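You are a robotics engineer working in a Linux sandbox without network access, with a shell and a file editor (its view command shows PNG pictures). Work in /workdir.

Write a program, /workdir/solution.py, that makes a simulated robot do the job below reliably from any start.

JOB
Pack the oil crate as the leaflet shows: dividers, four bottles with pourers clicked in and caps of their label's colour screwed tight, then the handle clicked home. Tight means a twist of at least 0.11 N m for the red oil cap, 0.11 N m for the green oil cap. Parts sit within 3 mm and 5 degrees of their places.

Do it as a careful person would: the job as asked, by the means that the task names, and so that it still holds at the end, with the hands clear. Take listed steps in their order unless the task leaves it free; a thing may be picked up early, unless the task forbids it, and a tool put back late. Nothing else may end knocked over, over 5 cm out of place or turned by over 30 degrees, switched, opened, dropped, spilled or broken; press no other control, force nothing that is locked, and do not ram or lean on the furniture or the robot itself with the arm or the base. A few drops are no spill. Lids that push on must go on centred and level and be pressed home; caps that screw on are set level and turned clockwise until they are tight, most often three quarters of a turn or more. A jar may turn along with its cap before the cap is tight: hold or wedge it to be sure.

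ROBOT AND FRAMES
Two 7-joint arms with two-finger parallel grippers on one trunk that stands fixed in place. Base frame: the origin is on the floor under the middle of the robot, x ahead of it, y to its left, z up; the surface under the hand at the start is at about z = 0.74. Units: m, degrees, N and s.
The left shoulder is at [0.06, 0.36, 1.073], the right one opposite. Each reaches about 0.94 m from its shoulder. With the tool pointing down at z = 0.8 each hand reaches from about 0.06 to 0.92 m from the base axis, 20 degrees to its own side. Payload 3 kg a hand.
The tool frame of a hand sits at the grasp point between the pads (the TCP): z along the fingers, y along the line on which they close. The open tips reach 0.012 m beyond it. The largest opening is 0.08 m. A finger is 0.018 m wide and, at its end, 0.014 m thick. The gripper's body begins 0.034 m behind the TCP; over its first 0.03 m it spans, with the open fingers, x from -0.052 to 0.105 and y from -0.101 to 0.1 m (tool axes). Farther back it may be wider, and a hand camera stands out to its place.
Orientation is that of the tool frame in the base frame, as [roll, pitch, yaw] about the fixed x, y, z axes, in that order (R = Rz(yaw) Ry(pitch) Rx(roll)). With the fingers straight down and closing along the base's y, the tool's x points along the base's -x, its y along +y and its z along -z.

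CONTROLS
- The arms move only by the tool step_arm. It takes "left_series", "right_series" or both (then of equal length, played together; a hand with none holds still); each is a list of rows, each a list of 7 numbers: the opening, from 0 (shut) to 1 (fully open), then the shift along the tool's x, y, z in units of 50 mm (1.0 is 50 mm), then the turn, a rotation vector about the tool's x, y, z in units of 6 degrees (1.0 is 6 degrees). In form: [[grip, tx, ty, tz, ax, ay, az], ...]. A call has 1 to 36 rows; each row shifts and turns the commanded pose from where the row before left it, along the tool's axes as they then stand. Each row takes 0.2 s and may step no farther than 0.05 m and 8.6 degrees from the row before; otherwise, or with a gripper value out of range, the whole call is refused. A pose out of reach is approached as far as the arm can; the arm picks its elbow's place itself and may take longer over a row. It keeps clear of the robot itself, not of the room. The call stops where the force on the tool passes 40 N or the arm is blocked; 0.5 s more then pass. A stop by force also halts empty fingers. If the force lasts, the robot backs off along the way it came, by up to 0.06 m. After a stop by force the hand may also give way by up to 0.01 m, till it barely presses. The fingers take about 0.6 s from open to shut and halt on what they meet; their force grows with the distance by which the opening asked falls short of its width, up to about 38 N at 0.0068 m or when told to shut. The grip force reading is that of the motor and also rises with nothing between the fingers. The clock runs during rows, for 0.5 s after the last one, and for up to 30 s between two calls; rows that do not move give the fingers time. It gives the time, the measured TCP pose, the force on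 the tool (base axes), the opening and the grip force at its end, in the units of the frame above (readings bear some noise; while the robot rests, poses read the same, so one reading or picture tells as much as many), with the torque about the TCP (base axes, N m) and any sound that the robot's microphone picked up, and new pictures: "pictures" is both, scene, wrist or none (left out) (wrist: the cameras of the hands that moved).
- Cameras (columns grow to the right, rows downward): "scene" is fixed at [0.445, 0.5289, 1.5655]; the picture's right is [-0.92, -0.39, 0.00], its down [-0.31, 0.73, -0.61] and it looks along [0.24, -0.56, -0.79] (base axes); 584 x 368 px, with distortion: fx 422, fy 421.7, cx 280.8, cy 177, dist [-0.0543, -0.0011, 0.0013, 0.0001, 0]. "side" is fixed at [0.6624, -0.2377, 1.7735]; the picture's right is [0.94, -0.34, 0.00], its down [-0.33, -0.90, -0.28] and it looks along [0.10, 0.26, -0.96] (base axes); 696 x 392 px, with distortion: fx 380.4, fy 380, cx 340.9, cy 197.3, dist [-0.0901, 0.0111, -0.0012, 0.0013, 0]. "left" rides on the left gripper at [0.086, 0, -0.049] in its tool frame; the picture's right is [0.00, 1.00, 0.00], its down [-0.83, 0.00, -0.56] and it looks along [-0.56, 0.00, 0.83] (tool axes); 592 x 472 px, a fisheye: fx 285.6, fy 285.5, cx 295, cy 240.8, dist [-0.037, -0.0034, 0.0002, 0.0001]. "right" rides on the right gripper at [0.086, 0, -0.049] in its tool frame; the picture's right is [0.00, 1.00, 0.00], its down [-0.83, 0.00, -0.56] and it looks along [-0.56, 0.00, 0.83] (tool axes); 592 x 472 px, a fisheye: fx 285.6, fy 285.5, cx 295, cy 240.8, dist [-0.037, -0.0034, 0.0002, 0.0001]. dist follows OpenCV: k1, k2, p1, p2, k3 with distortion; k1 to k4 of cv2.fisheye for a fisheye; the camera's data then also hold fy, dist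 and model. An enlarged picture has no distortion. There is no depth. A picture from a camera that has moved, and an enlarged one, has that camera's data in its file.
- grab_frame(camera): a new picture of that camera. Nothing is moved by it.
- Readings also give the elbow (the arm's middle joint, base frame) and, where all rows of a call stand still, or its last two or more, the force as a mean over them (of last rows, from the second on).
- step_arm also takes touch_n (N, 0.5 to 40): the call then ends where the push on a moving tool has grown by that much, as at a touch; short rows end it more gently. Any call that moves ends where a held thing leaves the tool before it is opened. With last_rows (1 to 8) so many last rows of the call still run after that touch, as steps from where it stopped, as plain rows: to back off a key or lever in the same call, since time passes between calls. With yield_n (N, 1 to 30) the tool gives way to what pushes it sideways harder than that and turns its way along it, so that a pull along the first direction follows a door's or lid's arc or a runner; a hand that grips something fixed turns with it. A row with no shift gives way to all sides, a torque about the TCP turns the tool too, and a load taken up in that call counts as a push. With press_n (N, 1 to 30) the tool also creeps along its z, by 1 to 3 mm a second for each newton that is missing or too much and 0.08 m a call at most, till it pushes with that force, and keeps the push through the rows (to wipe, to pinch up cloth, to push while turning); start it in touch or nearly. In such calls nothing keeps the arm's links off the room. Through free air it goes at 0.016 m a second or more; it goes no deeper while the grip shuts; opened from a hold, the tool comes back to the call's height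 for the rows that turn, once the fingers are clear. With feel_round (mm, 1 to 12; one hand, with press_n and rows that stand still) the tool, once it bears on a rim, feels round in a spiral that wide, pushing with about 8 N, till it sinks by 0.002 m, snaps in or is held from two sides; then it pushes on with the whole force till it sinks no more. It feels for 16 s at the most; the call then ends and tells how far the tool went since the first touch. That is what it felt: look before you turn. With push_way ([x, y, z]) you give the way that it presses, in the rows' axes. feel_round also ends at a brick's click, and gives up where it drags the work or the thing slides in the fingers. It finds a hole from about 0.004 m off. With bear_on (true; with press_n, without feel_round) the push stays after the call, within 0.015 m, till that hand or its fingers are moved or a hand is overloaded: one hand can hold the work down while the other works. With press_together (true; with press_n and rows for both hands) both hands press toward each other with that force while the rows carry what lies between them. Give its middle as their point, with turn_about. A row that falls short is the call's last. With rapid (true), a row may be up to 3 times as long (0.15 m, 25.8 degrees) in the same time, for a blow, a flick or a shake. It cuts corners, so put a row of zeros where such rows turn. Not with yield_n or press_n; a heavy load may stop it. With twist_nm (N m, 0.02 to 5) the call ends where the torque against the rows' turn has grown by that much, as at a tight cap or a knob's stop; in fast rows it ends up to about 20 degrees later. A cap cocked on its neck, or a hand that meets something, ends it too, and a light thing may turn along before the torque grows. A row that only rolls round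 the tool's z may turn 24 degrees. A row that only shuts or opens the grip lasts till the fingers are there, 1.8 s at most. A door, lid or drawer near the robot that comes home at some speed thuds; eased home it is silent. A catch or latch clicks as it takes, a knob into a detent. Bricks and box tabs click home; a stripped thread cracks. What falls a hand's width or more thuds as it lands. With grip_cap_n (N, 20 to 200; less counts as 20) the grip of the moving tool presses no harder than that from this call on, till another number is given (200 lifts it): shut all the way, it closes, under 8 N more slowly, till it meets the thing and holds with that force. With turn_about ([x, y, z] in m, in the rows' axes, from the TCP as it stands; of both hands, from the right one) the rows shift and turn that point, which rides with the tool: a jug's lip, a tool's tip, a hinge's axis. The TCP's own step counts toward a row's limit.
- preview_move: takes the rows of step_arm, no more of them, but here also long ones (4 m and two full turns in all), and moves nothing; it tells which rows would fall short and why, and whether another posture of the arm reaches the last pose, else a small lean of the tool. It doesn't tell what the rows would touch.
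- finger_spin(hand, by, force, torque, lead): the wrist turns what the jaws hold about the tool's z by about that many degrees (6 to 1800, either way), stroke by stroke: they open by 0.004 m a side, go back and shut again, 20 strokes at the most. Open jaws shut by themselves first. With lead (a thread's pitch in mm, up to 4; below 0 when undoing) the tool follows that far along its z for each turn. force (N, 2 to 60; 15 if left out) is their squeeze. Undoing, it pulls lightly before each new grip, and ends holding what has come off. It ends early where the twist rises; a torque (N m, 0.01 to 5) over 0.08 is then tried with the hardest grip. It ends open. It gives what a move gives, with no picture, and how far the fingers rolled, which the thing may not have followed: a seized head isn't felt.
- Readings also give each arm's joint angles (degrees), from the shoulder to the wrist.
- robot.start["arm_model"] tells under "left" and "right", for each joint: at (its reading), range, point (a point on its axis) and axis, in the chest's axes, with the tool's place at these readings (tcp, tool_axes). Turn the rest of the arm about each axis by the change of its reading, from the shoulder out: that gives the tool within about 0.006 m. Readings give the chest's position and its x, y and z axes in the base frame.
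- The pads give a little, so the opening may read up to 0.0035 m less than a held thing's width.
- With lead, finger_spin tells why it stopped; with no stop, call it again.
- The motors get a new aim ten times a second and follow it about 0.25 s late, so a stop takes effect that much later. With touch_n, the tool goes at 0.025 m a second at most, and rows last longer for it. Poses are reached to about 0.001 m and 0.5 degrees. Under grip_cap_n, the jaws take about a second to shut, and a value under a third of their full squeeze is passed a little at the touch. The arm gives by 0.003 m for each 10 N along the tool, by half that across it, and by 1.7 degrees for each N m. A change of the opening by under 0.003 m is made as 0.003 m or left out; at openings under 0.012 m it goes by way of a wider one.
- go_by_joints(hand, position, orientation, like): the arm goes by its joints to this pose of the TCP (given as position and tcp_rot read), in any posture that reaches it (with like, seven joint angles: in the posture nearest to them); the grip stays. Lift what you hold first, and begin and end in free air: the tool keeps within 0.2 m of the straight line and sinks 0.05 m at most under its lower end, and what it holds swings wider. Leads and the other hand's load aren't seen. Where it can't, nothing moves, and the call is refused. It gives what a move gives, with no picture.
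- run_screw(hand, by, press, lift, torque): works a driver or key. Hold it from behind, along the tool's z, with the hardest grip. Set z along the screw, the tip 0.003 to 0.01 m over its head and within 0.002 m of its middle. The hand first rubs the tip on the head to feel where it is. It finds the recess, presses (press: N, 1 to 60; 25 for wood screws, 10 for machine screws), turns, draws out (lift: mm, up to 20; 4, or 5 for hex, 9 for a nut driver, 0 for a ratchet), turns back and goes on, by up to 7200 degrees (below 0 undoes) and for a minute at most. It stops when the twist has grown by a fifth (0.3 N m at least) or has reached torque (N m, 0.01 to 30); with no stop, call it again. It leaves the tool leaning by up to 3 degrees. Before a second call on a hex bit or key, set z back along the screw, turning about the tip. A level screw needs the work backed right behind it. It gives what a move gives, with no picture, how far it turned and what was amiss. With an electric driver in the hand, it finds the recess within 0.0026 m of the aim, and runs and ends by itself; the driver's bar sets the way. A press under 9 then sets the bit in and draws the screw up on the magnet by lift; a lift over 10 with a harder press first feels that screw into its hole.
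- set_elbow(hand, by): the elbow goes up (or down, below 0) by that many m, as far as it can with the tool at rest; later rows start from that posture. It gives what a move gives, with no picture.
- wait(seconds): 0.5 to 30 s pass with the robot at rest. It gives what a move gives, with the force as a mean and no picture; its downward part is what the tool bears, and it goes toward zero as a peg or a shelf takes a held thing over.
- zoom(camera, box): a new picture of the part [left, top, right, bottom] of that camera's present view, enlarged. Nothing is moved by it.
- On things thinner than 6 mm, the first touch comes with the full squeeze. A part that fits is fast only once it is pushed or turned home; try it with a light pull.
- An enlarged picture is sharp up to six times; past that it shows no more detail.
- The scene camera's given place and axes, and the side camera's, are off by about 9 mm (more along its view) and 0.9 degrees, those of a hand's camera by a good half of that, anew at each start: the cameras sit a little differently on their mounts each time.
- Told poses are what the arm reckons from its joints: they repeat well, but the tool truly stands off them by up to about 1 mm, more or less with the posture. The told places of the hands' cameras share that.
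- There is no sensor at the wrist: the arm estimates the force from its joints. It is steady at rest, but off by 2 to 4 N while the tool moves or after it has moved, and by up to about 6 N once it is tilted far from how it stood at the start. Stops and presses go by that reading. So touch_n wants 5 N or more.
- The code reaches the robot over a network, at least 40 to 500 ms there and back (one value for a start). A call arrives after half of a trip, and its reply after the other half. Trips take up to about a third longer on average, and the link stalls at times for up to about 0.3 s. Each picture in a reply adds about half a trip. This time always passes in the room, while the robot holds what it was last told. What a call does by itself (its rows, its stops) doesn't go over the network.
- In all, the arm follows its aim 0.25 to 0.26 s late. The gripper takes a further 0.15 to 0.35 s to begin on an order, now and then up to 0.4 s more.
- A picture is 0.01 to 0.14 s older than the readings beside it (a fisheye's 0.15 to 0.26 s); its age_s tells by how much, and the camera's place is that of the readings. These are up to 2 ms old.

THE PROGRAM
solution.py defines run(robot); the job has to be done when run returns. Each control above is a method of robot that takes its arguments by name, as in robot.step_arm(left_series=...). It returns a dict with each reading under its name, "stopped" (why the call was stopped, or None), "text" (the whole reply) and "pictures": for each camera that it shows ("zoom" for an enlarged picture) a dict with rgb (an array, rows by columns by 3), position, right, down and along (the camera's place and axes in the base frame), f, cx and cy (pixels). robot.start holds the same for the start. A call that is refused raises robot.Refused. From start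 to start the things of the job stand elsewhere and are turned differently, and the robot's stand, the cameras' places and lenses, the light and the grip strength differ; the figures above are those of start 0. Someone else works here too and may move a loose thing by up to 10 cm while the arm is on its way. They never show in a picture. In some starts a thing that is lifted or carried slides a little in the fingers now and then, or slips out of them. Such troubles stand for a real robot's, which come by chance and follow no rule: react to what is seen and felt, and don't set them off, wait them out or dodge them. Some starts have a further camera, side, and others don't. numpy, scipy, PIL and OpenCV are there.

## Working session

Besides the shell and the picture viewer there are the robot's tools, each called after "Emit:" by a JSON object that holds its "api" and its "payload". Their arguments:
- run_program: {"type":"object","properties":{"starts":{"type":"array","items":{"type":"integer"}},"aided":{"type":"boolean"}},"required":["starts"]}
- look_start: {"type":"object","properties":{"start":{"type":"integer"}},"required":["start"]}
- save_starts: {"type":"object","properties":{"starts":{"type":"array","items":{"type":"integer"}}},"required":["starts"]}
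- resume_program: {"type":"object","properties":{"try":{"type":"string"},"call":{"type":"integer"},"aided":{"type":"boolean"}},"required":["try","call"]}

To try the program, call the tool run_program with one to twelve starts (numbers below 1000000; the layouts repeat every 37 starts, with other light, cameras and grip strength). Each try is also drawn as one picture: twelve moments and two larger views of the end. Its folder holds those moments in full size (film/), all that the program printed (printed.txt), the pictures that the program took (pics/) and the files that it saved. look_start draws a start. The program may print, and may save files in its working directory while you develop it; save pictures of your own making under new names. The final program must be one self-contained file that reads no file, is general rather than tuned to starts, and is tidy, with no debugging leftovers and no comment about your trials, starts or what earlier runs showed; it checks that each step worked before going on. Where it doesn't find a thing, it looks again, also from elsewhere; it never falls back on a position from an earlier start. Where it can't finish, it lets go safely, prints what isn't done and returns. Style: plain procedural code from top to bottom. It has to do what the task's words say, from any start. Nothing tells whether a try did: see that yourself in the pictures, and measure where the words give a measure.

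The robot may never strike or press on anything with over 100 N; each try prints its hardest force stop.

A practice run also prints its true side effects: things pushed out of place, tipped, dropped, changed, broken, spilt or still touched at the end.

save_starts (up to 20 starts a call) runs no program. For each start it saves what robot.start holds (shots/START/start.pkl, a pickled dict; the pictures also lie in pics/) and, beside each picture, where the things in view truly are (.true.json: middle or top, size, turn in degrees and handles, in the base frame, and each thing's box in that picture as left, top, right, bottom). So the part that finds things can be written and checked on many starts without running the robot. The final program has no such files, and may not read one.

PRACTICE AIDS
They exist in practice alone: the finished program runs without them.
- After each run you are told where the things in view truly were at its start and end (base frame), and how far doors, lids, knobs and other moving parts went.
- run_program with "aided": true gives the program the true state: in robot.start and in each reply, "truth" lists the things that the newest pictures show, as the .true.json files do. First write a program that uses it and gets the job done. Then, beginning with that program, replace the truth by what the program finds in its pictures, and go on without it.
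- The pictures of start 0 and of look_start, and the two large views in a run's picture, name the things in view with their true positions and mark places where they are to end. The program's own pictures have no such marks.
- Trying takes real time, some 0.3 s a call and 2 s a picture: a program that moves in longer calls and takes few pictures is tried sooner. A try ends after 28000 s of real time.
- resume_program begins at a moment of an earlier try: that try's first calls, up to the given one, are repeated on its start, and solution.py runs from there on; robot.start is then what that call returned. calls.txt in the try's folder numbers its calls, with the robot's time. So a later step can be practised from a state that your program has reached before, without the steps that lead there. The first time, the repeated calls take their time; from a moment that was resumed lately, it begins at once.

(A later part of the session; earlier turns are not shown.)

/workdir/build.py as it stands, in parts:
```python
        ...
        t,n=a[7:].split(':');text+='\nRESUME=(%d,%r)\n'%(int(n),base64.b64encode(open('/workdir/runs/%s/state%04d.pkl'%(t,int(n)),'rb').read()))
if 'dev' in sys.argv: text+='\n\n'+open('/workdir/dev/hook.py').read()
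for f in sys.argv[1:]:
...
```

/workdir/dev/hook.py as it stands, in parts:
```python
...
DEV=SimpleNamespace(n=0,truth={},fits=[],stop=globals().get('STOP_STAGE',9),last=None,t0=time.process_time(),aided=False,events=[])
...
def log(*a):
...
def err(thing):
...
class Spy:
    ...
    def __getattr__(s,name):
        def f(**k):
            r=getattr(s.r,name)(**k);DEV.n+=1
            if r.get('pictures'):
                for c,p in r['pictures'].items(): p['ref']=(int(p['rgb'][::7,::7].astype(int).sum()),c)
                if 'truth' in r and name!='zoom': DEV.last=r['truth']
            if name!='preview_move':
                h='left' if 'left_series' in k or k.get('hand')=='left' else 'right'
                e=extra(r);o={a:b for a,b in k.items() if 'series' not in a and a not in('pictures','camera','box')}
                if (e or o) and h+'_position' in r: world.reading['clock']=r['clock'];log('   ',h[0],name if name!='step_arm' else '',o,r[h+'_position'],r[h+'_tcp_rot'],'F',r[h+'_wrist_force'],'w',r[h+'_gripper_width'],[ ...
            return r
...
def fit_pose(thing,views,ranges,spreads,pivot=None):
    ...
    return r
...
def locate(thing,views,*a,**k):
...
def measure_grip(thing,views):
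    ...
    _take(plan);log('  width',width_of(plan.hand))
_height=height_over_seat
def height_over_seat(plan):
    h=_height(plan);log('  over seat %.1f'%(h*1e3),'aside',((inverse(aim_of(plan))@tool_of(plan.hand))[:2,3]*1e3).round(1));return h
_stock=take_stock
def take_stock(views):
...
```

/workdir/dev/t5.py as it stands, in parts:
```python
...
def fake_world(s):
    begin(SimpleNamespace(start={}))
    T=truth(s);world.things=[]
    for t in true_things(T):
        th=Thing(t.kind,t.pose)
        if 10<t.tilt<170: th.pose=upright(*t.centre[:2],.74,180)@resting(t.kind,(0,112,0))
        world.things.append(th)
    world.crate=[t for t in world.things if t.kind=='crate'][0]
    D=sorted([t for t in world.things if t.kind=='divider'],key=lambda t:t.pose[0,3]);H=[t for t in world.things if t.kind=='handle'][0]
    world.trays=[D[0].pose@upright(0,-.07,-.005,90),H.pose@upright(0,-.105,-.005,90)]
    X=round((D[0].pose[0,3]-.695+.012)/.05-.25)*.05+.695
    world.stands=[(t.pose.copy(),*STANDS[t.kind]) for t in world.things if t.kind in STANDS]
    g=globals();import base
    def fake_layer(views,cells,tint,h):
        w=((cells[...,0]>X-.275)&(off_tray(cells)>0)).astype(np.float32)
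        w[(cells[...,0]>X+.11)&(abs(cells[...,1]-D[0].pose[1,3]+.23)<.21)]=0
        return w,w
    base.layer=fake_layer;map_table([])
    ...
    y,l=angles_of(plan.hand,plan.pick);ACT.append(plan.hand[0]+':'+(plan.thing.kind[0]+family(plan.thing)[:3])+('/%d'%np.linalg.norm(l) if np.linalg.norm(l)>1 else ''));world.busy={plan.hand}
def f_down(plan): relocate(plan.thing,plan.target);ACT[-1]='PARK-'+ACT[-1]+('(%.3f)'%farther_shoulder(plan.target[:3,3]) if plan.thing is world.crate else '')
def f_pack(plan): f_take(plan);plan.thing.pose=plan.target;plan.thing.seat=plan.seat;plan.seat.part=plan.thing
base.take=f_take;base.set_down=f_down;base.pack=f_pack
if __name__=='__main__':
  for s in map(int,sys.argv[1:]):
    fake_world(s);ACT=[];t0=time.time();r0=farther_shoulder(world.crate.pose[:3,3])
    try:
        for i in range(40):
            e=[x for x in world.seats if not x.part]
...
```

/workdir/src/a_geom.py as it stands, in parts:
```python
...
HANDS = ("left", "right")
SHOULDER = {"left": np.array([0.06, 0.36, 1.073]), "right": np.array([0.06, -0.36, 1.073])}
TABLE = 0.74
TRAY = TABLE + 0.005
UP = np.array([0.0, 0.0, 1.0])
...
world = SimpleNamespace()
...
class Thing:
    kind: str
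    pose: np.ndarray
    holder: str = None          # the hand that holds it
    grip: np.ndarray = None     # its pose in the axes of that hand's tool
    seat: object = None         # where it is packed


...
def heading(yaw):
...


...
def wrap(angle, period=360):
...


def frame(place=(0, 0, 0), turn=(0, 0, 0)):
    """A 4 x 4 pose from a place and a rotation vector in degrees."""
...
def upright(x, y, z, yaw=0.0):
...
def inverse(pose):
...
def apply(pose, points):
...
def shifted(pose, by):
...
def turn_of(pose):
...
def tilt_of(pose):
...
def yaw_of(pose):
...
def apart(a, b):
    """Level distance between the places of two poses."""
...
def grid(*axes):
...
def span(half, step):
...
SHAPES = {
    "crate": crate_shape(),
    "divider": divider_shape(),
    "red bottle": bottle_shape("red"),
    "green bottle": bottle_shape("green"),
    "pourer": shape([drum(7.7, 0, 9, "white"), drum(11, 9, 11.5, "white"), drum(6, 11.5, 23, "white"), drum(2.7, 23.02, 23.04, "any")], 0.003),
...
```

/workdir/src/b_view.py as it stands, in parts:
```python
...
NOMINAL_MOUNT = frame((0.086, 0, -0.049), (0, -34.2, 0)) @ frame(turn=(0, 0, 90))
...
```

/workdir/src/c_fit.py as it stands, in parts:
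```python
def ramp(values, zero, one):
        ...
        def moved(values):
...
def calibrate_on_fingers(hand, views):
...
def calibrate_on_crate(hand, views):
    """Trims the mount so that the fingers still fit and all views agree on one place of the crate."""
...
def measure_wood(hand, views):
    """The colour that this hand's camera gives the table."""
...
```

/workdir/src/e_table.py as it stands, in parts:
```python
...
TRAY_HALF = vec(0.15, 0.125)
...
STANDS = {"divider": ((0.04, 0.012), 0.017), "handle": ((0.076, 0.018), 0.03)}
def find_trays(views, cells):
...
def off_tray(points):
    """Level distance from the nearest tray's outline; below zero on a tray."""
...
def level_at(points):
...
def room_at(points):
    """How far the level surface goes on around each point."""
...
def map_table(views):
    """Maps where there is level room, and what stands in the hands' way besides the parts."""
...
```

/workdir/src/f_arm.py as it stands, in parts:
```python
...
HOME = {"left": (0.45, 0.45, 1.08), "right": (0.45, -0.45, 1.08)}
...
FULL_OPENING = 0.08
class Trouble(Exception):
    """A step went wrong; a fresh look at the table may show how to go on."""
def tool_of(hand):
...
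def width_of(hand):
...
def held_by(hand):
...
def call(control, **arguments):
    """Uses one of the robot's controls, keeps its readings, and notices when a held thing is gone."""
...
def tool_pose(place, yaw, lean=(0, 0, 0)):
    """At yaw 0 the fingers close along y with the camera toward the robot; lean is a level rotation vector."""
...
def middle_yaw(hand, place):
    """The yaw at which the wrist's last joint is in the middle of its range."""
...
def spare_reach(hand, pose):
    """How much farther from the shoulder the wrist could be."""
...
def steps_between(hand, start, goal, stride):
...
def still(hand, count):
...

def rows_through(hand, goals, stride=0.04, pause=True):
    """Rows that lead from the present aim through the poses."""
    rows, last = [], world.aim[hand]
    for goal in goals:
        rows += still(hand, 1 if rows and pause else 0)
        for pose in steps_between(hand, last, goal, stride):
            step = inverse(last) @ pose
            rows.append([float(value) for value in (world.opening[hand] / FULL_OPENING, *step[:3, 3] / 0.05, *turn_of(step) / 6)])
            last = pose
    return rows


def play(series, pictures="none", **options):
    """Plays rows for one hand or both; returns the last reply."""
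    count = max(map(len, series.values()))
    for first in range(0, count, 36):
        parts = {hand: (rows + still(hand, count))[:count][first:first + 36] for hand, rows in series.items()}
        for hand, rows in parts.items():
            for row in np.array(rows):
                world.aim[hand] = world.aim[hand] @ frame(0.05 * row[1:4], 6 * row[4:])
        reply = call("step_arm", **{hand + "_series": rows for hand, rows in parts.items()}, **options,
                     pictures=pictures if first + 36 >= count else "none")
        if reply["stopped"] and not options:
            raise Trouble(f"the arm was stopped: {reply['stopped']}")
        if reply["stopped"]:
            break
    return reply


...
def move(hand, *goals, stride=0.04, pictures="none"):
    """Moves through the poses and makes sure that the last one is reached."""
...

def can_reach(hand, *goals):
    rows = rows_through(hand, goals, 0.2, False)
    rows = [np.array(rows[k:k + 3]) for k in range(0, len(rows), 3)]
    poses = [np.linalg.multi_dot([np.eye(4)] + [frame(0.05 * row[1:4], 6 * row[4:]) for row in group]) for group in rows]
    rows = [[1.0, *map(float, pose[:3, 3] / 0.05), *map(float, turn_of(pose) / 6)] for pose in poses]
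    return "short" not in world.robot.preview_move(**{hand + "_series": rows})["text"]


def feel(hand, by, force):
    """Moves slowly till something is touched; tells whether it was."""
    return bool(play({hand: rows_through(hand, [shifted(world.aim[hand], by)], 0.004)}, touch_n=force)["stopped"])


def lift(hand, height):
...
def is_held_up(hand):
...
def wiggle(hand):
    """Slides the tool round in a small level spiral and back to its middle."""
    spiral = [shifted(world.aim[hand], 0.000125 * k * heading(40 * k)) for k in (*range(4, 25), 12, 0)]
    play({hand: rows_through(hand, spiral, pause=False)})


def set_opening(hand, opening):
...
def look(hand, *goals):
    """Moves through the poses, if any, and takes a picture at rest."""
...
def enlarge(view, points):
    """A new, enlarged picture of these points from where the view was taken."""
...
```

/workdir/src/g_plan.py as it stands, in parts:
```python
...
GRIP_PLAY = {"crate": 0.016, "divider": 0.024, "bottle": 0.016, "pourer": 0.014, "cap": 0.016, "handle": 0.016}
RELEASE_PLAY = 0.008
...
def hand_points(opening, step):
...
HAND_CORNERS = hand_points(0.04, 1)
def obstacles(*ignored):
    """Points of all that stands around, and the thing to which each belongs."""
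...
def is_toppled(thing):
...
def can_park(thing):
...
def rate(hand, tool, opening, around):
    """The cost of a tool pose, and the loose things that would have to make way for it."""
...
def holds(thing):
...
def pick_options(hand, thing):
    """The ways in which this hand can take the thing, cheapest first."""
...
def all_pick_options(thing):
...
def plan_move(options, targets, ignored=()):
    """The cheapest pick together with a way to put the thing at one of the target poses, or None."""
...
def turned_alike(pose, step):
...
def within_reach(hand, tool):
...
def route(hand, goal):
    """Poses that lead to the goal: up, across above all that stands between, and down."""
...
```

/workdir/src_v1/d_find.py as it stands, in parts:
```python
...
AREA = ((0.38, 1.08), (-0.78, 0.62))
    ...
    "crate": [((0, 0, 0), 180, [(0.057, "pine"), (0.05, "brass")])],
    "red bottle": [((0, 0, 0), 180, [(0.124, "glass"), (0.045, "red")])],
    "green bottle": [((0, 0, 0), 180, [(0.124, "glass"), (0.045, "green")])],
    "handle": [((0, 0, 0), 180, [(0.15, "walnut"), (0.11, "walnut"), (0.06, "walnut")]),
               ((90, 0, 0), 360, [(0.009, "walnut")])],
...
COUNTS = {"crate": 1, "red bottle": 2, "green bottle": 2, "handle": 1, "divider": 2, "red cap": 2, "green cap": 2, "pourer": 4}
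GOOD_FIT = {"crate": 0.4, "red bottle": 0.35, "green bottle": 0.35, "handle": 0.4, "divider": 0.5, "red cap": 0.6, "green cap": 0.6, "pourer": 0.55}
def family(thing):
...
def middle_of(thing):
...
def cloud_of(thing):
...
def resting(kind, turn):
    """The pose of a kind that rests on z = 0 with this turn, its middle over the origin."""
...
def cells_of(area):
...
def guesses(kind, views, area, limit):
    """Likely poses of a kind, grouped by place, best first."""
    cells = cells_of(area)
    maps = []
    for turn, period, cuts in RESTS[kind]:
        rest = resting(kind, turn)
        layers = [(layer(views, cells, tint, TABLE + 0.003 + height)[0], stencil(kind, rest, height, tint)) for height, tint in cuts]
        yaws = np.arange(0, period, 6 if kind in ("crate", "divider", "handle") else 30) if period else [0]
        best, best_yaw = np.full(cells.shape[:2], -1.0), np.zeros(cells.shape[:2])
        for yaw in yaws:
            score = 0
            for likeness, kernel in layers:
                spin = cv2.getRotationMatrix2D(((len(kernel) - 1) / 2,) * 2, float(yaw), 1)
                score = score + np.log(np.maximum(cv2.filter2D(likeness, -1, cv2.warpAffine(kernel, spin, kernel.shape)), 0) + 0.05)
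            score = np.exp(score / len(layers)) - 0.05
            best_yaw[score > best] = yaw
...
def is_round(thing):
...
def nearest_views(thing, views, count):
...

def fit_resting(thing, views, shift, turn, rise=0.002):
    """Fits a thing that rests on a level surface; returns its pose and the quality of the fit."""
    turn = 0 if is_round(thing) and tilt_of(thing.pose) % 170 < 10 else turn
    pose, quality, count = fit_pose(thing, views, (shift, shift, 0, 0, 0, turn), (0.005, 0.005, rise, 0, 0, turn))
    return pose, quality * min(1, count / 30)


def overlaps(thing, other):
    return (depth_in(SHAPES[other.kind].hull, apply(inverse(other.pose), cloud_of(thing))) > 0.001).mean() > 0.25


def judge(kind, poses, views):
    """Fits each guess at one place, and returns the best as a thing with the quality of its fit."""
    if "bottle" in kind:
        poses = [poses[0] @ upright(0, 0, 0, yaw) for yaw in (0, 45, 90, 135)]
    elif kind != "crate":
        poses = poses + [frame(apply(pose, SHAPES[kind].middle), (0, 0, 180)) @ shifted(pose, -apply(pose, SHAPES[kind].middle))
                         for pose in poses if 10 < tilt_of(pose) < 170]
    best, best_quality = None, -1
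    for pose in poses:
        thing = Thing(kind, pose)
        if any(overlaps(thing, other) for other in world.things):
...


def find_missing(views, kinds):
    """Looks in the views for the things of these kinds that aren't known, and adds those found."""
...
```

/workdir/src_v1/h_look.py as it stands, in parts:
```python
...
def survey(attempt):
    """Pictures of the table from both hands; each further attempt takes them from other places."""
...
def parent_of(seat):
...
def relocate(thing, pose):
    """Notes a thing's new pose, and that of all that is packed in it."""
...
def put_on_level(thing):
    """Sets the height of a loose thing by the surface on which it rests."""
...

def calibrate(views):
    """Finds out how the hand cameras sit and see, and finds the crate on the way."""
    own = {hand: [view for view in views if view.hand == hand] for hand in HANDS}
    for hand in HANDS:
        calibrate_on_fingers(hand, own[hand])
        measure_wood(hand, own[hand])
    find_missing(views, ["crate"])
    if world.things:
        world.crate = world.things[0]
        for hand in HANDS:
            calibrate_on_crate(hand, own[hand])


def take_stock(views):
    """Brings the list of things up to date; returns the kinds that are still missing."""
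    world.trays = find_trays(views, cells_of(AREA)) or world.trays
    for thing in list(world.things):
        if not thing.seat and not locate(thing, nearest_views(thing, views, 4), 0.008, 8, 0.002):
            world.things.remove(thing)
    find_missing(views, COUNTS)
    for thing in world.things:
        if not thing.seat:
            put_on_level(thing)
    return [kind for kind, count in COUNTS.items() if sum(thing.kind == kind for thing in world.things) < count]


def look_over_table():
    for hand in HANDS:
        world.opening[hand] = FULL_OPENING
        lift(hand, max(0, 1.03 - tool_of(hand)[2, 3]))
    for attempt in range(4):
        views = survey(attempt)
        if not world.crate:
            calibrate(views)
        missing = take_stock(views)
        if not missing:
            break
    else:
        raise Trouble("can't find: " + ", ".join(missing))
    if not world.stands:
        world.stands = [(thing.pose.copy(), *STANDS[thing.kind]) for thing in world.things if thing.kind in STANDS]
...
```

```bash
cd /workdir && python - <<'E'
def sub(f,a,b,n=1):
    s=open(f).read();assert s.count(a)>=1,(f,a[:60]);open(f,'w').write(s.replace(a,b,n))
def between(f,a,b,new):
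    s=open(f).read();i=s.index(a);j=s.index(b,i) if b else len(s);open(f,'w').write(s[:i]+new+s[j:])
f='src/f_arm.py'
between(f,"def rows_through","def play(",'''def rows_along(hand, poses):
    steps = [inverse(last) @ pose for last, pose in zip([world.aim[hand]] + poses, poses)]
    return [[float(value) for value in (world.opening[hand] / FULL_OPENING, *step[:3, 3] / 0.05, *turn_of(step) / 6)] for step in steps]


def poses_through(hand, goals, stride):
    """Steps that lead from the present aim through the poses, with a pause at each corner."""
    poses = []
    for goal in goals:
        poses += poses[-1:] + steps_between(hand, poses[-1] if poses else world.aim[hand], goal, stride)
    return poses


def rows_through(hand, goals, stride=0.04):
    return rows_along(hand, poses_through(hand, goals, stride))


''')
between(f,"def can_reach","def feel",'''def can_reach(hand, *goals):
    poses = poses_through(hand, goals, 0.04)
    rows = rows_along(hand, poses[::-(len(poses) // 36 + 1)][::-1])
    return "short" not in world.robot.preview_move(**{hand + "_series": rows})["text"]


''')
sub(f,"rows_through(hand, spiral, pause=False)","rows_along(hand, spiral)")
f='src/d_find.py'
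sub(f,'''    "red bottle": [((0, 0, 0), 180, [(0.124, "glass"), (0.045, "red")])],
    "green bottle": [((0, 0, 0), 180, [(0.124, "glass"), (0.045, "green")])],
''','''    "red bottle": [((0, 0, 0), 180, [(0.124, "glass"), (0.045, "red")]), ((0, 90, 0), 360, [(0.025, "glass"), (0.03, "red")])],
    "green bottle": [((0, 0, 0), 180, [(0.124, "glass"), (0.045, "green")]), ((0, 90, 0), 360, [(0.025, "glass"), (0.03, "green")])],
''')
sub(f,'''yaws = np.arange(0, period, 6 if kind in ("crate", "divider", "handle") else 30) if period else [0]''','''yaws = np.arange(0, period, 6 if kind in ("crate", "divider", "handle") else 20) if period else [0]''')
between(f,"def fit_resting","def overlaps",'''def fit_resting(thing, views, shift, turn, rise=0.002):
    """Fits a thing that rests on a level surface; returns its pose and the quality of the fit."""
    slant = min(tilt_of(thing.pose), 180 - tilt_of(thing.pose))
    turn = 0 if is_round(thing) and slant < 10 else turn
    sway = 6 if thing.kind == "divider" and slant < 20 and not thing.seat else 0
    pivot = upright(*middle_of(thing) - (0.022 * UP if sway else 0), yaw_of(thing.pose))
    pose, quality, count = fit_pose(thing, views, (shift, shift, 0, sway, 0, turn), (0.005, 0.005, rise, sway / 3, 0, turn), pivot)
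    return pose, quality * min(1, count / 30)


''')
between(f,"def judge","def find_missing",'''def look_alikes(kind, pose):
    """The poses that a guess can't tell from its own."""
    lying = 20 < tilt_of(pose) < 160
    turns = [(0, 0, 0)] + [(0, 0, 180)] * lying
    if "bottle" in kind and not lying:
        turns += [(0, 0, 45), (0, 0, 90), (0, 0, 135)]
    if kind == "pourer" and not lying:
        turns += [(180, 0, 0)]
    middle = apply(pose, SHAPES[kind].middle)
    spins = (0, 90) if "bottle" in kind and lying else (0,)
    return [frame(middle, turn) @ shifted(pose, -middle) @ upright(0, 0, 0, spin) for turn in turns for spin in spins]


def judge(kind, poses, views):
    """Fits each guess at one place, and returns the best as a thing with the quality of its fit."""
    best, best_quality = None, -1
    for pose in [alike for pose in poses for alike in look_alikes(kind, pose)]:
        thing = Thing(kind, pose)
        if any(overlaps(thing, other) for other in world.things):
            continue
        turn = 8 if kind in ("crate", "divider", "handle") else 25
        thing.pose, quality = fit_resting(thing, nearest_views(thing, views, 4), 0.008, turn)
        quality += 0.04 * (tilt_of(pose) < 10 and is_round(thing))
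        if quality > best_quality:
            best, best_quality = thing, quality
    return best, best_quality


''')
between(f,"def find_missing",None,'''def around(place, reach):
    return [(middle - reach, middle + reach) for middle in place[:2]]


def missing_count(kind):
    return COUNTS[kind] - sum(thing.kind == kind for thing in world.things)


def find_missing(views, kind, area=AREA):
    """Looks in the views for the things of a kind that aren't known; adds and returns those found."""
    found = []
    for poses in guesses(kind, views, area, 2 * missing_count(kind) + 5) if missing_count(kind) else ():
        thing, quality = judge(kind, poses, views)
        if quality > GOOD_FIT[kind]:
            world.things.append(thing)
            found.append(thing)
        if not missing_count(kind):
            break
    return found
''')
sub('src/a_geom.py','''    seat: object = None         # where it is packed
''','''    origin: np.ndarray = None   # its pose before it was last taken
    seat: object = None         # where it is packed
''')
f='src/h_look.py'
between(f,"def calibrate(views)",None,'''def calibrate(views):
    """Finds out how the hand cameras sit and see, and finds the crate on the way."""
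    own = {hand: [view for view in views if view.hand == hand] for hand in HANDS}
    for hand in HANDS:
        calibrate_on_fingers(hand, own[hand])
        measure_wood(hand, own[hand])
    if find_missing(views, "crate"):
        world.crate = world.things[0]
        for hand in HANDS:
            calibrate_on_crate(hand, own[hand])


def find_crate_again(views, area):
    """Looks for a crate that has been moved, with all that is in it; tells whether it was found."""
    crate, things = world.crate, world.things
    world.things = [thing for thing in things if thing.holder]
    found = find_missing(views, "crate", area)
    world.things = things
    if found:
        relocate(crate, upright(*found[0].pose[:2, 3], crate.pose[2, 3], yaw_of(crate.pose) + wrap(yaw_of(found[0].pose) - yaw_of(crate.pose), 180)))
    return bool(found) and locate(crate, nearest_views(crate, views, 4), 0.004, 3, 0.002)


def make_way_for(hand):
    for other in world.busy - {hand}:
        move(other, *route(other, tool_pose(HOME[other], 0)))
    world.busy = {hand}


def inspect(thing):
    """Looks closely, from two sides, at how a thing rests near its place."""
    place = middle_of(thing)
    hand = "left" if place[1] > -0.05 else "right"
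    make_way_for(hand)
    world.opening[hand] = FULL_OPENING
    reach = np.linalg.norm(SHAPES[thing.kind].high - SHAPES[thing.kind].low) / 2 + 0.025
    views = []
    for turn in (-50, 50):
        poses = [within_reach(hand, tool_pose(place + rise * UP, middle_yaw(hand, place) + turn)) for rise in np.arange(0.06, 0.25, 0.02)]
        ratings = [rate(hand, pose, FULL_OPENING, obstacles()) for pose in poses]
        pose = next((pose for pose, (cost, blockers) in zip(poses, ratings) if cost < 2 and not blockers), poses[-1])
        views.append(enlarge(look(hand, *route(hand, pose)), place + grid(*[span(reach, reach)] * 2, [0])))
    world.things.remove(thing)
    found = find_missing(views, thing.kind, around(place, reach + 0.02))
    if not found:
        raise Trouble(f"the {thing.kind} can't be made out")
    put_on_level(found[0])


def take_stock(views):
    """Brings the list of things up to date; returns the kinds that are still missing."""
    world.trays = find_trays(views, cells_of(AREA)) or world.trays
    if not locate(world.crate, nearest_views(world.crate, views, 4), 0.008, 8, 0.002) and not find_crate_again(views, AREA):
        return ["crate"]
    for thing in list(world.things):
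        if thing is not world.crate and not thing.seat and not locate(thing, nearest_views(thing, views, 4), 0.008, 8, 0.002):
            world.things.remove(thing)
    for kind in COUNTS:
        find_missing(views, kind)
    for thing in world.things:
        if not thing.seat:
            put_on_level(thing)
    return [kind for kind in COUNTS if missing_count(kind)]


def look_over_table():
    for hand in HANDS:
        world.opening[hand] = FULL_OPENING
        lift(hand, max(0, 1.03 - tool_of(hand)[2, 3]))
    world.busy = set(HANDS)
    for attempt in range(4):
        views = survey(attempt)
        if not world.crate:
            calibrate(views)
        missing = take_stock(views) if world.crate else ["crate"]
        if not missing:
            break
    else:
        raise Trouble("can't find: " + ", ".join(missing))
    if not world.stands:
        world.stands = [(thing.pose.copy(), *STANDS[thing.kind]) for thing in world.things if thing.kind in STANDS]
    map_table(views)
    for thing in list(filter(is_toppled, world.things)):
        inspect(thing)
''')
E
cat > src/i_job.py <<'E'


# ---------------------------------------------------------------- taking and putting

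def take(plan):
    hand, thing = plan.hand, plan.thing
    make_way_for(hand)
    world.opening[hand] = min(plan.width + GRIP_PLAY[family(thing)], FULL_OPENING)
    back = 0.04 * (UP - plan.pick[:3, 2]) / 2
    views = [look(hand, *route(hand, shifted(plan.pick, back)))]
    if is_round(thing):
        views = [enlarge(views[0], cloud_of(thing))]
    if not locate(thing, views, 0.008, 6, 0.0003):
        raise Trouble(f"the {thing.kind} isn't where it was")
    pick = thing.pose @ plan.hold @ plan.lean
    move(hand, shifted(pick, 0.7 * back))
    if feel(hand, -0.7 * back, 8):
        raise Trouble(f"the hand met something on its way to the {thing.kind}")
    set_opening(hand, 0)
    if not -0.003 < width_of(hand) - plan.width < 0.0025:
        raise Trouble(f"the fingers didn't close well on the {thing.kind}")
    thing.holder, thing.grip, thing.origin, world.held_width[hand] = hand, inverse(plan.hold), thing.pose, plan.width


def let_go(hand, pose):
    """Opens the fingers around the held thing, which now rests at this pose, and draws back."""
    thing = held_by(hand)
    thing.holder, thing.pose = None, pose
    set_opening(hand, world.held_width[hand] + RELEASE_PLAY)
    move(hand, shifted(world.aim[hand], 0.045 * (UP - world.aim[hand][:3, 2]) / 2), stride=0.02)


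def set_down(plan):
    """Carries the held thing to a free place and stands it there, or as nearly as the hand can."""
    hand, thing = plan.hand, plan.thing
    lift(hand, 0.025)
    view = look(hand, *route(hand, shifted(plan.put, 0.012 * UP)))
    if thing is not world.crate and measure_grip(thing, [view, enlarge(view, cloud_of(thing))]) and not is_toppled_at(thing.origin):
        move(hand, shifted(plan.target @ inverse(thing.grip), 0.008 * UP))
    if is_toppled_at(thing.origin):
        lowest = min(cloud_of(thing)[:, 2].min(), apply(tool_of(hand), HAND_CORNERS)[:, 2].min() - 0.001)
        feel(hand, (level_at(plan.target[:3, 3]) + 0.0005 - lowest) * UP, 6)
        let_go(hand, thing.pose)
        inspect(thing)
        return
    feel(hand, -0.02 * UP, 6)
    let_go(hand, plan.target)
    if not locate(thing, [look(hand)], 0.008, 8, 0.0003):
        raise Trouble(f"the {thing.kind} doesn't stand where it was put")


def is_toppled_at(pose):
    return tilt_of(pose) > 20


def park(thing, needed, depth=0):
    """Stands a loose thing somewhere clear of the points that are needed for other work; tells whether anything was moved."""
    model = SHAPES[thing.kind]
    radius = np.linalg.norm(model.cloud[:, :2], axis=1).max() + 0.02 * is_toppled(thing)
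    spots = thing.pose[:3, 3] + grid(span(0.5, 0.01), span(0.5, 0.01), [0])
    spots = spots[room_at(spots) > radius + 0.005]

    def distance_to(points):
        return cKDTree(points[:, :2]).query(spots[:, :2])[0] - radius

    others = distance_to(np.vstack([cloud_of(other) for other in world.things if other is not thing]))
    wanted = distance_to(np.vstack([cloud_of(other) for other in world.things if family(other) in ("crate", "divider", "handle")]))
    cost = 3 * np.linalg.norm(spots - thing.pose[:3, 3], axis=1) + ramp(others, 0.04, 0.01) + ramp(wanted, 0.11, 0.04)
    if is_toppled(thing):
        cost += 3 * ramp(others, 0.1, 0.01) + ramp(room_at(spots), 0.06, 0.03)
    cost[(others < 0.01) | (distance_to(needed[needed[:, 2] < TRAY + model.high[2] + 0.01]) < 0.018)] = np.inf
    options = all_pick_options(thing)[:4]
    if options and all(option.blockers for option in options) and depth < 2:
        hand = apply(options[0].pick, hand_points(options[0].width + GRIP_PLAY[family(thing)], 0.008))
        return any(park(other, np.vstack([needed, hand]), depth + 1) for other in options[0].blockers)
    for spot in [spots[k] for k in np.argsort(cost)[:400:8] if cost[k] < np.inf]:
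        plan = plan_move([option for option in options if not option.blockers], turned_alike(upright(*spot[:2], level_at(spot)), 20))
        if plan and not plan.blockers and can_reach(plan.hand, *route(plan.hand, plan.pick), shifted(plan.put, 0.1 * UP), plan.put):
            take(plan)
            set_down(plan)
            return True
    return False


def clear_way(plan, needed=np.zeros((0, 3))):
    """Parks one of the things that stand in the way of a plan."""
    hand = hand_points(plan.width + GRIP_PLAY[family(plan.thing)], 0.008)
    needed = np.vstack([needed, apply(plan.pick, hand), apply(plan.put, hand)])
    if not any(park(thing, needed) for thing in sorted(plan.blockers, key=lambda thing: -SHAPES[thing.kind].high[2])):
        raise Trouble(f"no room can be made for the {plan.thing.kind}")


# ---------------------------------------------------------------- getting ready

def stand_up_toppled():
    """Does one step toward standing up what lies; tells whether one was needed."""
    toppled = [thing for thing in world.things if is_toppled(thing)]
    if toppled and not any(park(thing, np.array([[0.0, 0.0, 0.0]])) for thing in toppled):
        raise Trouble(f"no way is found to stand up the {toppled[0].kind}")
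    return bool(toppled)


def draw_tray_closer():
    """If the far divider is out of reach, draws its tray a little closer by the near one; tells whether a step was done."""
    dividers = sorted((thing for thing in world.things if thing.kind == "divider" and not thing.seat), key=lambda thing: thing.pose[0, 3])
    if len(dividers) < 2 or world.tray_drawn:
        return False
    near, far = dividers
    toward = heading(180 + wrap(yaw_of(near.pose) + 90, 180))
    picks = [far.pose @ way.hold @ way.lean for way in holds(far) if way.cost < 1.9]
    way = next((way for way in np.arange(0, 0.04, 0.002) for pick in picks if spare_reach("left", shifted(pick, way * toward)) > 0.006), 0.04)
    if way < 0.003:
        return False
    way = min(way + 0.008, 0.04)
    plan = plan_move(all_pick_options(near), [shifted(near.pose, way * toward)], [far])
    if not plan:
        return False
    tray = min(world.trays, key=lambda tray: apart(tray, near.pose))
    swept = apply(shifted(tray, way * toward), grid(*[span(half, 0.005) for half in TRAY_HALF + 0.01], [0]))
    swept = swept[off_tray(swept) > 0]
    plan.blockers |= {thing for thing in world.things if can_park(thing) and off_tray(middle_of(thing)) > 0
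                      and cKDTree(swept[:, :2]).query(cloud_of(thing)[:, :2])[0].min() < 0.004}
    if plan.blockers:
        clear_way(plan, swept)
        return True
    take(plan)
    world.tray_drawn = True
    world.stands = [(shifted(pose, way * toward) if apart(pose, near.pose) < 0.1 else pose, *size) for pose, *size in world.stands]
    move(plan.hand, plan.put, stride=0.002)
    let_go(plan.hand, plan.target)
    for thing in world.things:
        if thing is not near and (abs(apply(inverse(tray), middle_of(thing))[:2]) < TRAY_HALF).all():
            thing.pose = shifted(thing.pose, way * toward)
    look_over_table()
    return True


def farther_shoulder(places):
    return np.max([np.linalg.norm(places[..., :2] - SHOULDER[hand][:2], axis=-1) for hand in HANDS], axis=0)


def bring_crate_closer():
    """Does one step toward standing the crate where both hands reach all of it; tells whether one was needed."""
    crate = world.crate
    now = farther_shoulder(crate.pose[:3, 3])
    if now < 0.75 or any(seat.part for seat in world.seats):
        return False
    footprint = grid(span(0.06, 0.01), span(0.06, 0.01), [0])
    footprint = np.vstack([footprint, grid([-0.071, 0.071], span(0.015, 0.015), [0])])
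    places = crate.pose[:3, 3] + grid(span(0.25, 0.01), span(0.25, 0.01), [0])
    places = places[(room_at(places) > 0.06) & (off_tray(places) > 0) & (farther_shoulder(places) < now - 0.015)]
    loose = [thing for thing in world.things if thing is not crate]
    choices = []
    for place in places:
        for turn in span(45, 15):
            target = upright(*place[:2], TABLE, yaw_of(crate.pose) + turn)
            room = room_at(apply(target, footprint)).min()
            if room > 0.005:
                local = apply(inverse(target), [middle_of(thing) for thing in loose])
                gaps = (abs(local[:, :2]) - (0.07, 0.06)).max(1) - [SHAPES[thing.kind].high[1] * 1.2 for thing in loose]
                cost = 120 * max(0, farther_shoulder(place) - 0.73) + abs(turn) / 60 + ramp(room, 0.02, 0.005)
                cost += 2 * apart(target, crate.pose) + (2 * (gaps < 0.01) + ramp(gaps, 0.035, 0.01)).sum()
                choices.append((cost, target, {thing for thing, gap in zip(loose, gaps) if gap < 0.01}))
    options = all_pick_options(crate)
    for cost, target, in_the_way in sorted(choices, key=lambda choice: choice[0])[:20]:
        plan = plan_move(options, [target], in_the_way)
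        if plan and all(map(can_park, in_the_way)) and cost < 120 * (now - 0.73):
            plan.blockers |= in_the_way
            if plan.blockers:
                clear_way(plan, apply(target, footprint))
            else:
                take(plan)
                set_down(plan)
            return True
    return False


# ---------------------------------------------------------------- packing

# For each family: how far above its seat it begins to go in, from how much higher the seat is looked at,
# how far above the seat it may come to rest before it is made fast, and the step for feeling around.
ENTRY = {"divider": 0.058, "bottle": 0.058, "pourer": 0.009, "cap": 0.0145, "handle": 0.024}
LOOK_FROM = {"divider": 0.012, "bottle": 0.015, "pourer": 0.022, "cap": 0.036, "handle": 0.015}
RESTS_WITHIN = {"divider": 0.003, "bottle": 0.004, "pourer": 0.0055, "cap": 0.0115, "handle": 0.007}
FEELING_STEP = {"divider": 0.0005, "bottle": 0.001, "pourer": 0.0007, "cap": 0.0007, "handle": 0.0007}


def make_seats():
    """Where each part belongs, in the order of the leaflet: in the crate's axes, or in those of the part below."""
    def seat(kind, pose, stage, below=None):
        return SimpleNamespace(kind=kind, pose=pose, stage=stage, below=below, part=None)

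    seats = [seat("divider", upright(0, 0, 0.008), 0), seat("divider", upright(0, 0, 0.064, 90) @ frame(turn=(180, 0, 0)), 1)]
    for x in (-0.02725, 0.02725):
        for y, colour in ((-0.02725, "green"), (0.02725, "red")):
            bottle = seat(colour + " bottle", upright(x, y, 0.008), 2)
            pourer = seat("pourer", upright(0, 0, 0.119), 3, bottle)
            seats += [bottle, pourer, seat(colour + " cap", upright(0, 0, -0.003), 4, pourer)]
    return sorted(seats + [seat("handle", upright(0, 0, 0.036), 5)], key=lambda seat: seat.stage)


def seat_pose(seat):
    return parent_of(seat).pose @ seat.pose


def plan_packing(seats):
    """The cheapest way to fill one of the seats."""
    plans = []
    for thing in world.things:
        fitting = [seat for seat in seats if seat.kind == thing.kind and not thing.seat]
        for hand in HANDS if fitting else ():
            options = pick_options(hand, thing)
            for seat in fitting:
                beneath = [parent_of(seat), parent_of(seat.below)] if seat.below else []
                plan = plan_move(options, turned_alike(seat_pose(seat), 15 if is_round(thing) else 180), beneath)
                if plan:
                    plan.seat, plan.turn = seat, inverse(seat_pose(seat)) @ plan.target
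                    plans.append(plan)
    return min(plans, key=lambda plan: plan.cost + 0.5 * (plan.hand not in world.busy), default=None)


def aim_of(plan):
    """The tool pose that brings the held part to its seat, as both were last measured."""
    return seat_pose(plan.seat) @ plan.turn @ inverse(plan.thing.grip)


def measure_both(plan, view):
    """Measures the held part and its seat in the same pictures, so that the camera's errors cancel."""
    thing, parent = plan.thing, parent_of(plan.seat)
    views = [view, enlarge(view, np.vstack([cloud_of(thing), apply(seat_pose(plan.seat), SHAPES[thing.kind].cloud)]))]
    if not measure_grip(thing, views):
        raise Trouble(f"the {thing.kind} can't be made out in the fingers")
    if not locate(world.crate, [view], 0.006, 4, 0.001):
        raise Trouble("the crate isn't where it was")
    if parent is not world.crate and not locate(parent, views, 0.003, 3, 0.0005):
        raise Trouble(f"the {parent.kind} isn't where it was")


def height_over(hand, goal):
    return tool_of(hand)[2, 3] - goal[2, 3]


def nudge_down(hand, goal, height):
    """Pushes lightly toward a height over the goal, and wiggles if that is resisted; tells whether the tool got there."""
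    move_to = shifted(goal, height * UP)
    play({hand: rows_through(hand, [move_to], 0.003)})
    if is_held_up(hand):
        wiggle(hand)
    return not is_held_up(hand)


def ease_in(hand, goal, entry, rests_within):
    """Lowers the held part into a narrow place; tells whether it went all the way."""
    move(hand, shifted(goal, (entry + 0.005) * UP), stride=0.02)
    if not all(nudge_down(hand, goal, max(entry - depth, rests_within)) for depth in (0.003, 0.006)):
        return False
    for _ in range(3):
        feel(hand, -(height_over(hand, goal) + 0.008) * UP, 6)
        if height_over(hand, goal) < rests_within:
            return True
        if not nudge_down(hand, goal, height_over(hand, goal) - 0.003):
            break
    return False


def lower_into_seat(plan):
    hand, kind = plan.hand, family(plan.thing)
    over = (ENTRY[kind] + LOOK_FROM[kind]) * UP
    lift(hand, 0.025)
    measure_both(plan, look(hand, *route(hand, shifted(aim_of(plan), over))))
    for attempt in range(10):
        miss = inverse(tool_of(hand)) @ shifted(aim_of(plan), over)
        if attempt or np.linalg.norm(miss[:3, 3]) > 0.003 or np.linalg.norm(turn_of(miss)) > 2:
            measure_both(plan, look(hand, shifted(aim_of(plan), over)))
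        aside = FEELING_STEP[kind] * np.sqrt(max(0, attempt - 1)) * heading(137.5 * attempt)
        goal = aim_of(plan) @ frame(aside)
        move(hand, shifted(goal, over))
        if ease_in(hand, goal, ENTRY[kind], RESTS_WITHIN[kind]):
            return
        move(hand, shifted(goal, over), stride=0.02)
    raise Trouble(f"the {plan.thing.kind} won't go in")


def click_home(plan):
    """Presses the part till it clicks."""
    for _ in range(3):
        reply = play({plan.hand: still(plan.hand, 10)}, press_n=30)
        if "snap" in reply["text"] or "click" in reply["text"]:
            return
    raise Trouble(f"the {plan.thing.kind} won't click home")


def screw_tight(plan):
    hand, cap = plan.hand, plan.thing
    play({hand: [[0, 0, 0, 0, 0, 0, 1.2]] * 4}, press_n=5)
    cap.holder = None
    reply = call("finger_spin", hand=hand, by=1500, force=20, torque=0.25, lead=3)
    world.opening[hand] = width_of(hand)
    if not reply["stopped"] or height_over(hand, aim_of(plan)) > 0.003:
        raise Trouble(f"the {cap.kind} isn't tight")


def pack(plan):
    hand, thing, seat = plan.hand, plan.thing, plan.seat
    take(plan)
    lower_into_seat(plan)
    if family(thing) in ("pourer", "handle"):
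        click_home(plan)
    if family(thing) == "cap":
        screw_tight(plan)
        thing.pose = seat_pose(seat)
        lift(hand, 0.045)
    else:
        let_go(hand, seat_pose(seat) @ plan.turn)
    thing.seat, seat.part = seat, thing
    if thing.kind != "divider":
        view = look(hand)
        locate(thing, [view, enlarge(view, cloud_of(thing))], 0.003, 4, 0.001)


def work_on(seats):
    """Does the next thing that brings one of these seats closer to being filled."""
    if stand_up_toppled() or draw_tray_closer() or bring_crate_closer():
        return
    plan = plan_packing(seats)
    if not plan:
        raise Trouble(f"no way is found to pack a {seats[0].kind}")
    if plan.blockers:
        clear_way(plan)
    else:
        pack(plan)


def put_back(thing):
    """Returns a held thing to where it was taken."""
    hand, goal = thing.holder, thing.origin @ inverse(thing.grip)
    entry = STANDS[thing.kind][1] - 0.005 if thing.kind in STANDS else 0.002
    move(hand, *route(hand, shifted(goal, (entry + 0.015) * UP)))
    ease_in(hand, goal, entry, 0.002)
    let_go(hand, thing.origin)


def free_hands():
    for hand in HANDS:
        if held_by(hand):
            put_back(held_by(hand))
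        elif world.opening[hand] == 0:
            set_opening(hand, width_of(hand) + RELEASE_PLAY)


def begin(robot):
    world.robot, world.reading = robot, dict(robot.start)
    world.aim = {hand: tool_of(hand) for hand in HANDS}
    world.mount = {hand: NOMINAL_MOUNT for hand in HANDS}
    world.wood = {hand: np.zeros(3, np.float32) for hand in HANDS}
    world.opening = {hand: FULL_OPENING for hand in HANDS}
    world.held_width, world.busy = {}, set()
    world.things, world.trays, world.stands, world.crate = [], [], [], None
    world.tray_drawn = False
    world.seats = make_seats()


def run(robot):
    begin(robot)
    must_look, troubles = True, 0
    while troubles < 5:
        empty = [seat for seat in world.seats if not seat.part]
        if not empty:
            break
        try:
            if must_look:
                free_hands()
                look_over_table()
            must_look = False
            work_on([seat for seat in empty if seat.stage == empty[0].stage])
        except Trouble as trouble:
            print(f"Trouble: {trouble}.")
            must_look, troubles = True, troubles + 1
    free_hands()
    for hand in HANDS:
        move(hand, *route(hand, tool_pose(HOME[hand], 0)))
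    empty = [seat.kind for seat in world.seats if not seat.part]
    print("Not done: " + ", ".join(empty) + "." if empty else "The crate is packed.")
E
python - <<'E'
def sub(f,a,b,n=1):
    s=open(f).read();assert s.count(a)>=1,(f,a[:60]);open(f,'w').write(s.replace(a,b,n))
f='/workdir/dev/hook.py'
sub(f,'''_height=height_over_seat
def height_over_seat(plan):
    h=_height(plan);log('  over seat %.1f'%(h*1e3),'aside',((inverse(aim_of(plan))@tool_of(plan.hand))[:2,3]*1e3).round(1));return h
''','''_ease=ease_in
def ease_in(hand,goal,entry,within):
    DEV.w=[];ok=_ease(hand,goal,entry,within);log('  EASE',held_by(hand).kind,ok,'h %.1f'%(height_over(hand,goal)*1e3),'wiggles',DEV.w);return ok
_wiggle=wiggle
def wiggle(hand):
    z=tool_of(hand)[2,3];_wiggle(hand);DEV.w.append('%.4f>%.1f'%(z,(z-tool_of(hand)[2,3])*1e3))
_inspect=inspect
def inspect(thing):
    _inspect(thing);t=world.things[-1];log('INSPECT',t.kind,middle_of(t).round(3).tolist(),'q %.2f'%DEV.q[0],err(t))
_can=can_reach
def can_reach(hand,*g):
    r=_can(hand,*g)
    if not r: log('  cannot reach',DEV.text[:200])
    return r
''')
sub(f,"            if name!='preview_move':\n","            DEV.text=r.get('text','')\n            if name!='preview_move':\n")
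sub(f,"r=getattr(s.r,name)(**k);DEV.n+=1","r=getattr(s.r,name)(**k);DEV.n+=1")
f='/workdir/dev/t5.py'
sub(f,"begin(SimpleNamespace(start={}))","begin(SimpleNamespace(start={h+k:v for h in HANDS for k,v in (('_position',HOME[h]),('_tcp_rot',[180,0,180]),('_gripper_width',.08))}))")
sub(f,"def f_down(plan): relocate(plan.thing,plan.target);","def f_down(plan):\n    t=tilt_of(plan.target);ACT[-1]+='>%d'%t*int(is_toppled(plan.thing));relocate(plan.thing,upright(*plan.target[:2,3],level_at(plan.target[:3,3]),yaw_of(plan.target))@resting(plan.thing.kind,(0,70*(t>33),0)) if is_toppled(plan.thing) else plan.target);")
sub(f,"base.take=f_take;","def f_look():\n    ACT.append('PULL/%.0f'%(1e3*apart(TR[0],world.stands[0][0])));world.trays[0]=shifted(world.trays[0],world.stands[0][0][:3,3]-TR[0][:3,3]);map_table([])\ndef f_let(h,p): [t for t in world.things if t.kind=='divider'][0].pose=p\nbase.look_over_table=f_look;base.let_go=f_let;base.move=lambda *a,**k:0;base.can_reach=lambda *a:True\nbase.take=f_take;")
sub(f,"fake_world(s);ACT=[];","fake_world(s);TR=[world.stands[0][0]];ACT=[];")
sub(f,"for i in range(40)","for i in range(50)")
E
cd /workdir/dev && (python t5.py $(seq 0 2 36) > /tmp/e.txt 2>&1 & python t5.py $(seq 1 2 36) > /tmp/o.txt 2>&1; wait); sort -n /tmp/e.txt /tmp/o.txt | cut -c1-330
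```

```text
0 7s 0.798 PARK-l:gbot PARK-l:ppou l:ddiv/3 PULL/0 PARK-l:ccra(0.728) l:ddiv/3 l:ddiv/5 r:hhan/8
1 7s 0.817 PARK-l:gbot PARK-l:rbot PARK-l:gcap l:ddiv/3 PULL/0 PARK-l:ccra(0.729) l:ddiv/3 l:ddiv/5 r:hhan/8
2 6s 0.762 PARK-l:ccra(0.729) PARK-l:rbot l:ddiv/3
3 7s 0.728 PARK-l:gbot l:ddiv/3
4 4s 0.701 PARK-l:rbot l:ddiv/3
5 7s 0.686 PARK-l:rbot l:ddiv/3
6 5s 0.858 PARK-l:ppou/23>55 PARK-r:ppou/32>12 PARK-l:rbot l:ddiv/3 PULL/0 PARK-r:ppou PARK-r:ccra(0.733) l:ddiv/3 l:ddiv/5 r:ppou/13
7 8s 0.773 PARK-l:ccra(0.724) PARK-l:gbot PARK-l:rbot l:ddiv/3
8 3s 0.802 PARK-l:ccra(0.728) l:ddiv/3 l:ddiv/5
9 7s 0.800 PARK-l:gbot PARK-l:rbot l:ddiv/3 PULL/0 PARK-l:ccra(0.725) l:ddiv/3 l:ddiv/5 r:hhan/11
10 6s 0.835 PARK-l:ppou/23>56 PARK-l:ppou/23>16 PARK-l:ccra(0.729) PARK-l:rbot l:ddiv/3 l:ddiv/1 l:rcap/6
11 8s 0.859 PARK-l:gbot PARK-l:ppou l:ddiv/5 PULL/0 PARK-l:rcap PARK-r:ccra(0.717) l:ddiv/3 l:ddiv/5 r:hhan/5
12 5s 0.748 PARK-l:gcap PARK-l:rcap l:ddiv/3 PULL/0 l:ddiv/3 l:ddiv/3 r:hhan/8
13 7s 0.764 PARK-l:ccra(0.728) l:ddiv/1
14 4s 0.832 PARK-r:ccra(0.730) PARK-l:gbot l:ddiv/3 l:ddiv/1
15 7s 0.775 PARK-r:ccra(0.728) PARK-r:gbot l:ddiv/3
16 5s 0.873 PARK-r:ccra(0.728) l:ddiv/3 l:ddiv/3 r:ppou/6 l:ppou/13
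17 7s 0.855 PARK-l:rbot PARK-l:ppou l:ddiv/3 PULL/0 PARK-r:ppou/13 PARK-r:ccra(0.729) l:ddiv/3 l:ddiv/5
18 6s 0.803 PARK-l:ppou/20>72 PARK-l:ppou/23>15 PARK-r:ccra(0.727) l:ddiv/3 r:rcap/6
19 4s 0.710 PARK-l:gbot l:ddiv/3
20 5s 0.677 PARK-l:gbot l:ddiv/3
21 4s 0.732 PARK-l:gbot l:ddiv/3
22 4s 0.821 PARK-r:ccra(0.728) PARK-l:gbot l:ddiv/3 l:ddiv/3
23 6s 0.802 PARK-l:gbot PARK-r:ppou PARK-l:ppou l:ddiv/3 PULL/0 PARK-l:ccra(0.727) l:ddiv/3 l:ddiv/5 r:hhan/8
24 4s 0.711 l:ddiv/3
25 6s 0.786 PARK-l:ppou/23>55 PARK-r:ppou/32>12 PARK-l:ccra(0.730) PARK-l:gbot l:ddiv/3 r:ppou/6
26 8s 0.802 PARK-r:ccra(0.729) PARK-l:rbot l:ddiv/3 l:ddiv/5
27 6s 0.757 PARK-l:rbot PARK-l:ppou/23>55 PARK-l:ppou/32>12 PARK-l:ccra(0.729) l:ddiv/3
28 7s 0.851 PARK-l:rbot l:ddiv/5 PULL/0 PARK-r:rcap/13 PARK-r:ccra(0.729) l:ddiv/3 l:ddiv/5 l:rcap/6 r:hhan/8
29 5s 0.863 PARK-l:rbot PARK-l:rcap PARK-l:gcap PARK-l:ppou l:ddiv/5 PULL/0 PARK-r:ccra(0.727) l:ddiv/3 l:ddiv/5 r:hhan/5
30 5s 0.797 PARK-l:gbot PARK-r:ppou l:ddiv/3 PULL/0 PARK-l:ccra(0.729) l:ddiv/3 l:ddiv/5 r:hhan/8
31 5s 0.896 PARK-l:rbot l:ddiv/5 PULL/0 PARK-r:ccra(0.731) l:ddiv/3 l:ddiv/5 r:hhan/5
32 5s 0.729 PARK-l:gbot l:ddiv/3
33 5s 0.683 l:ddiv/1
34 5s 0.827 PARK-l:ccra(0.726) l:ddiv/3 l:ddiv/3
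35 8s 0.866 l:ddiv/5 PULL/0 PARK-r:ccra(0.729) l:ddiv/3 l:ddiv/5 r:hhan/8
36 7s 0.852 PARK-r:ccra(0.727) l:ddiv/3 l:ddiv/3 r:rcap/6
```

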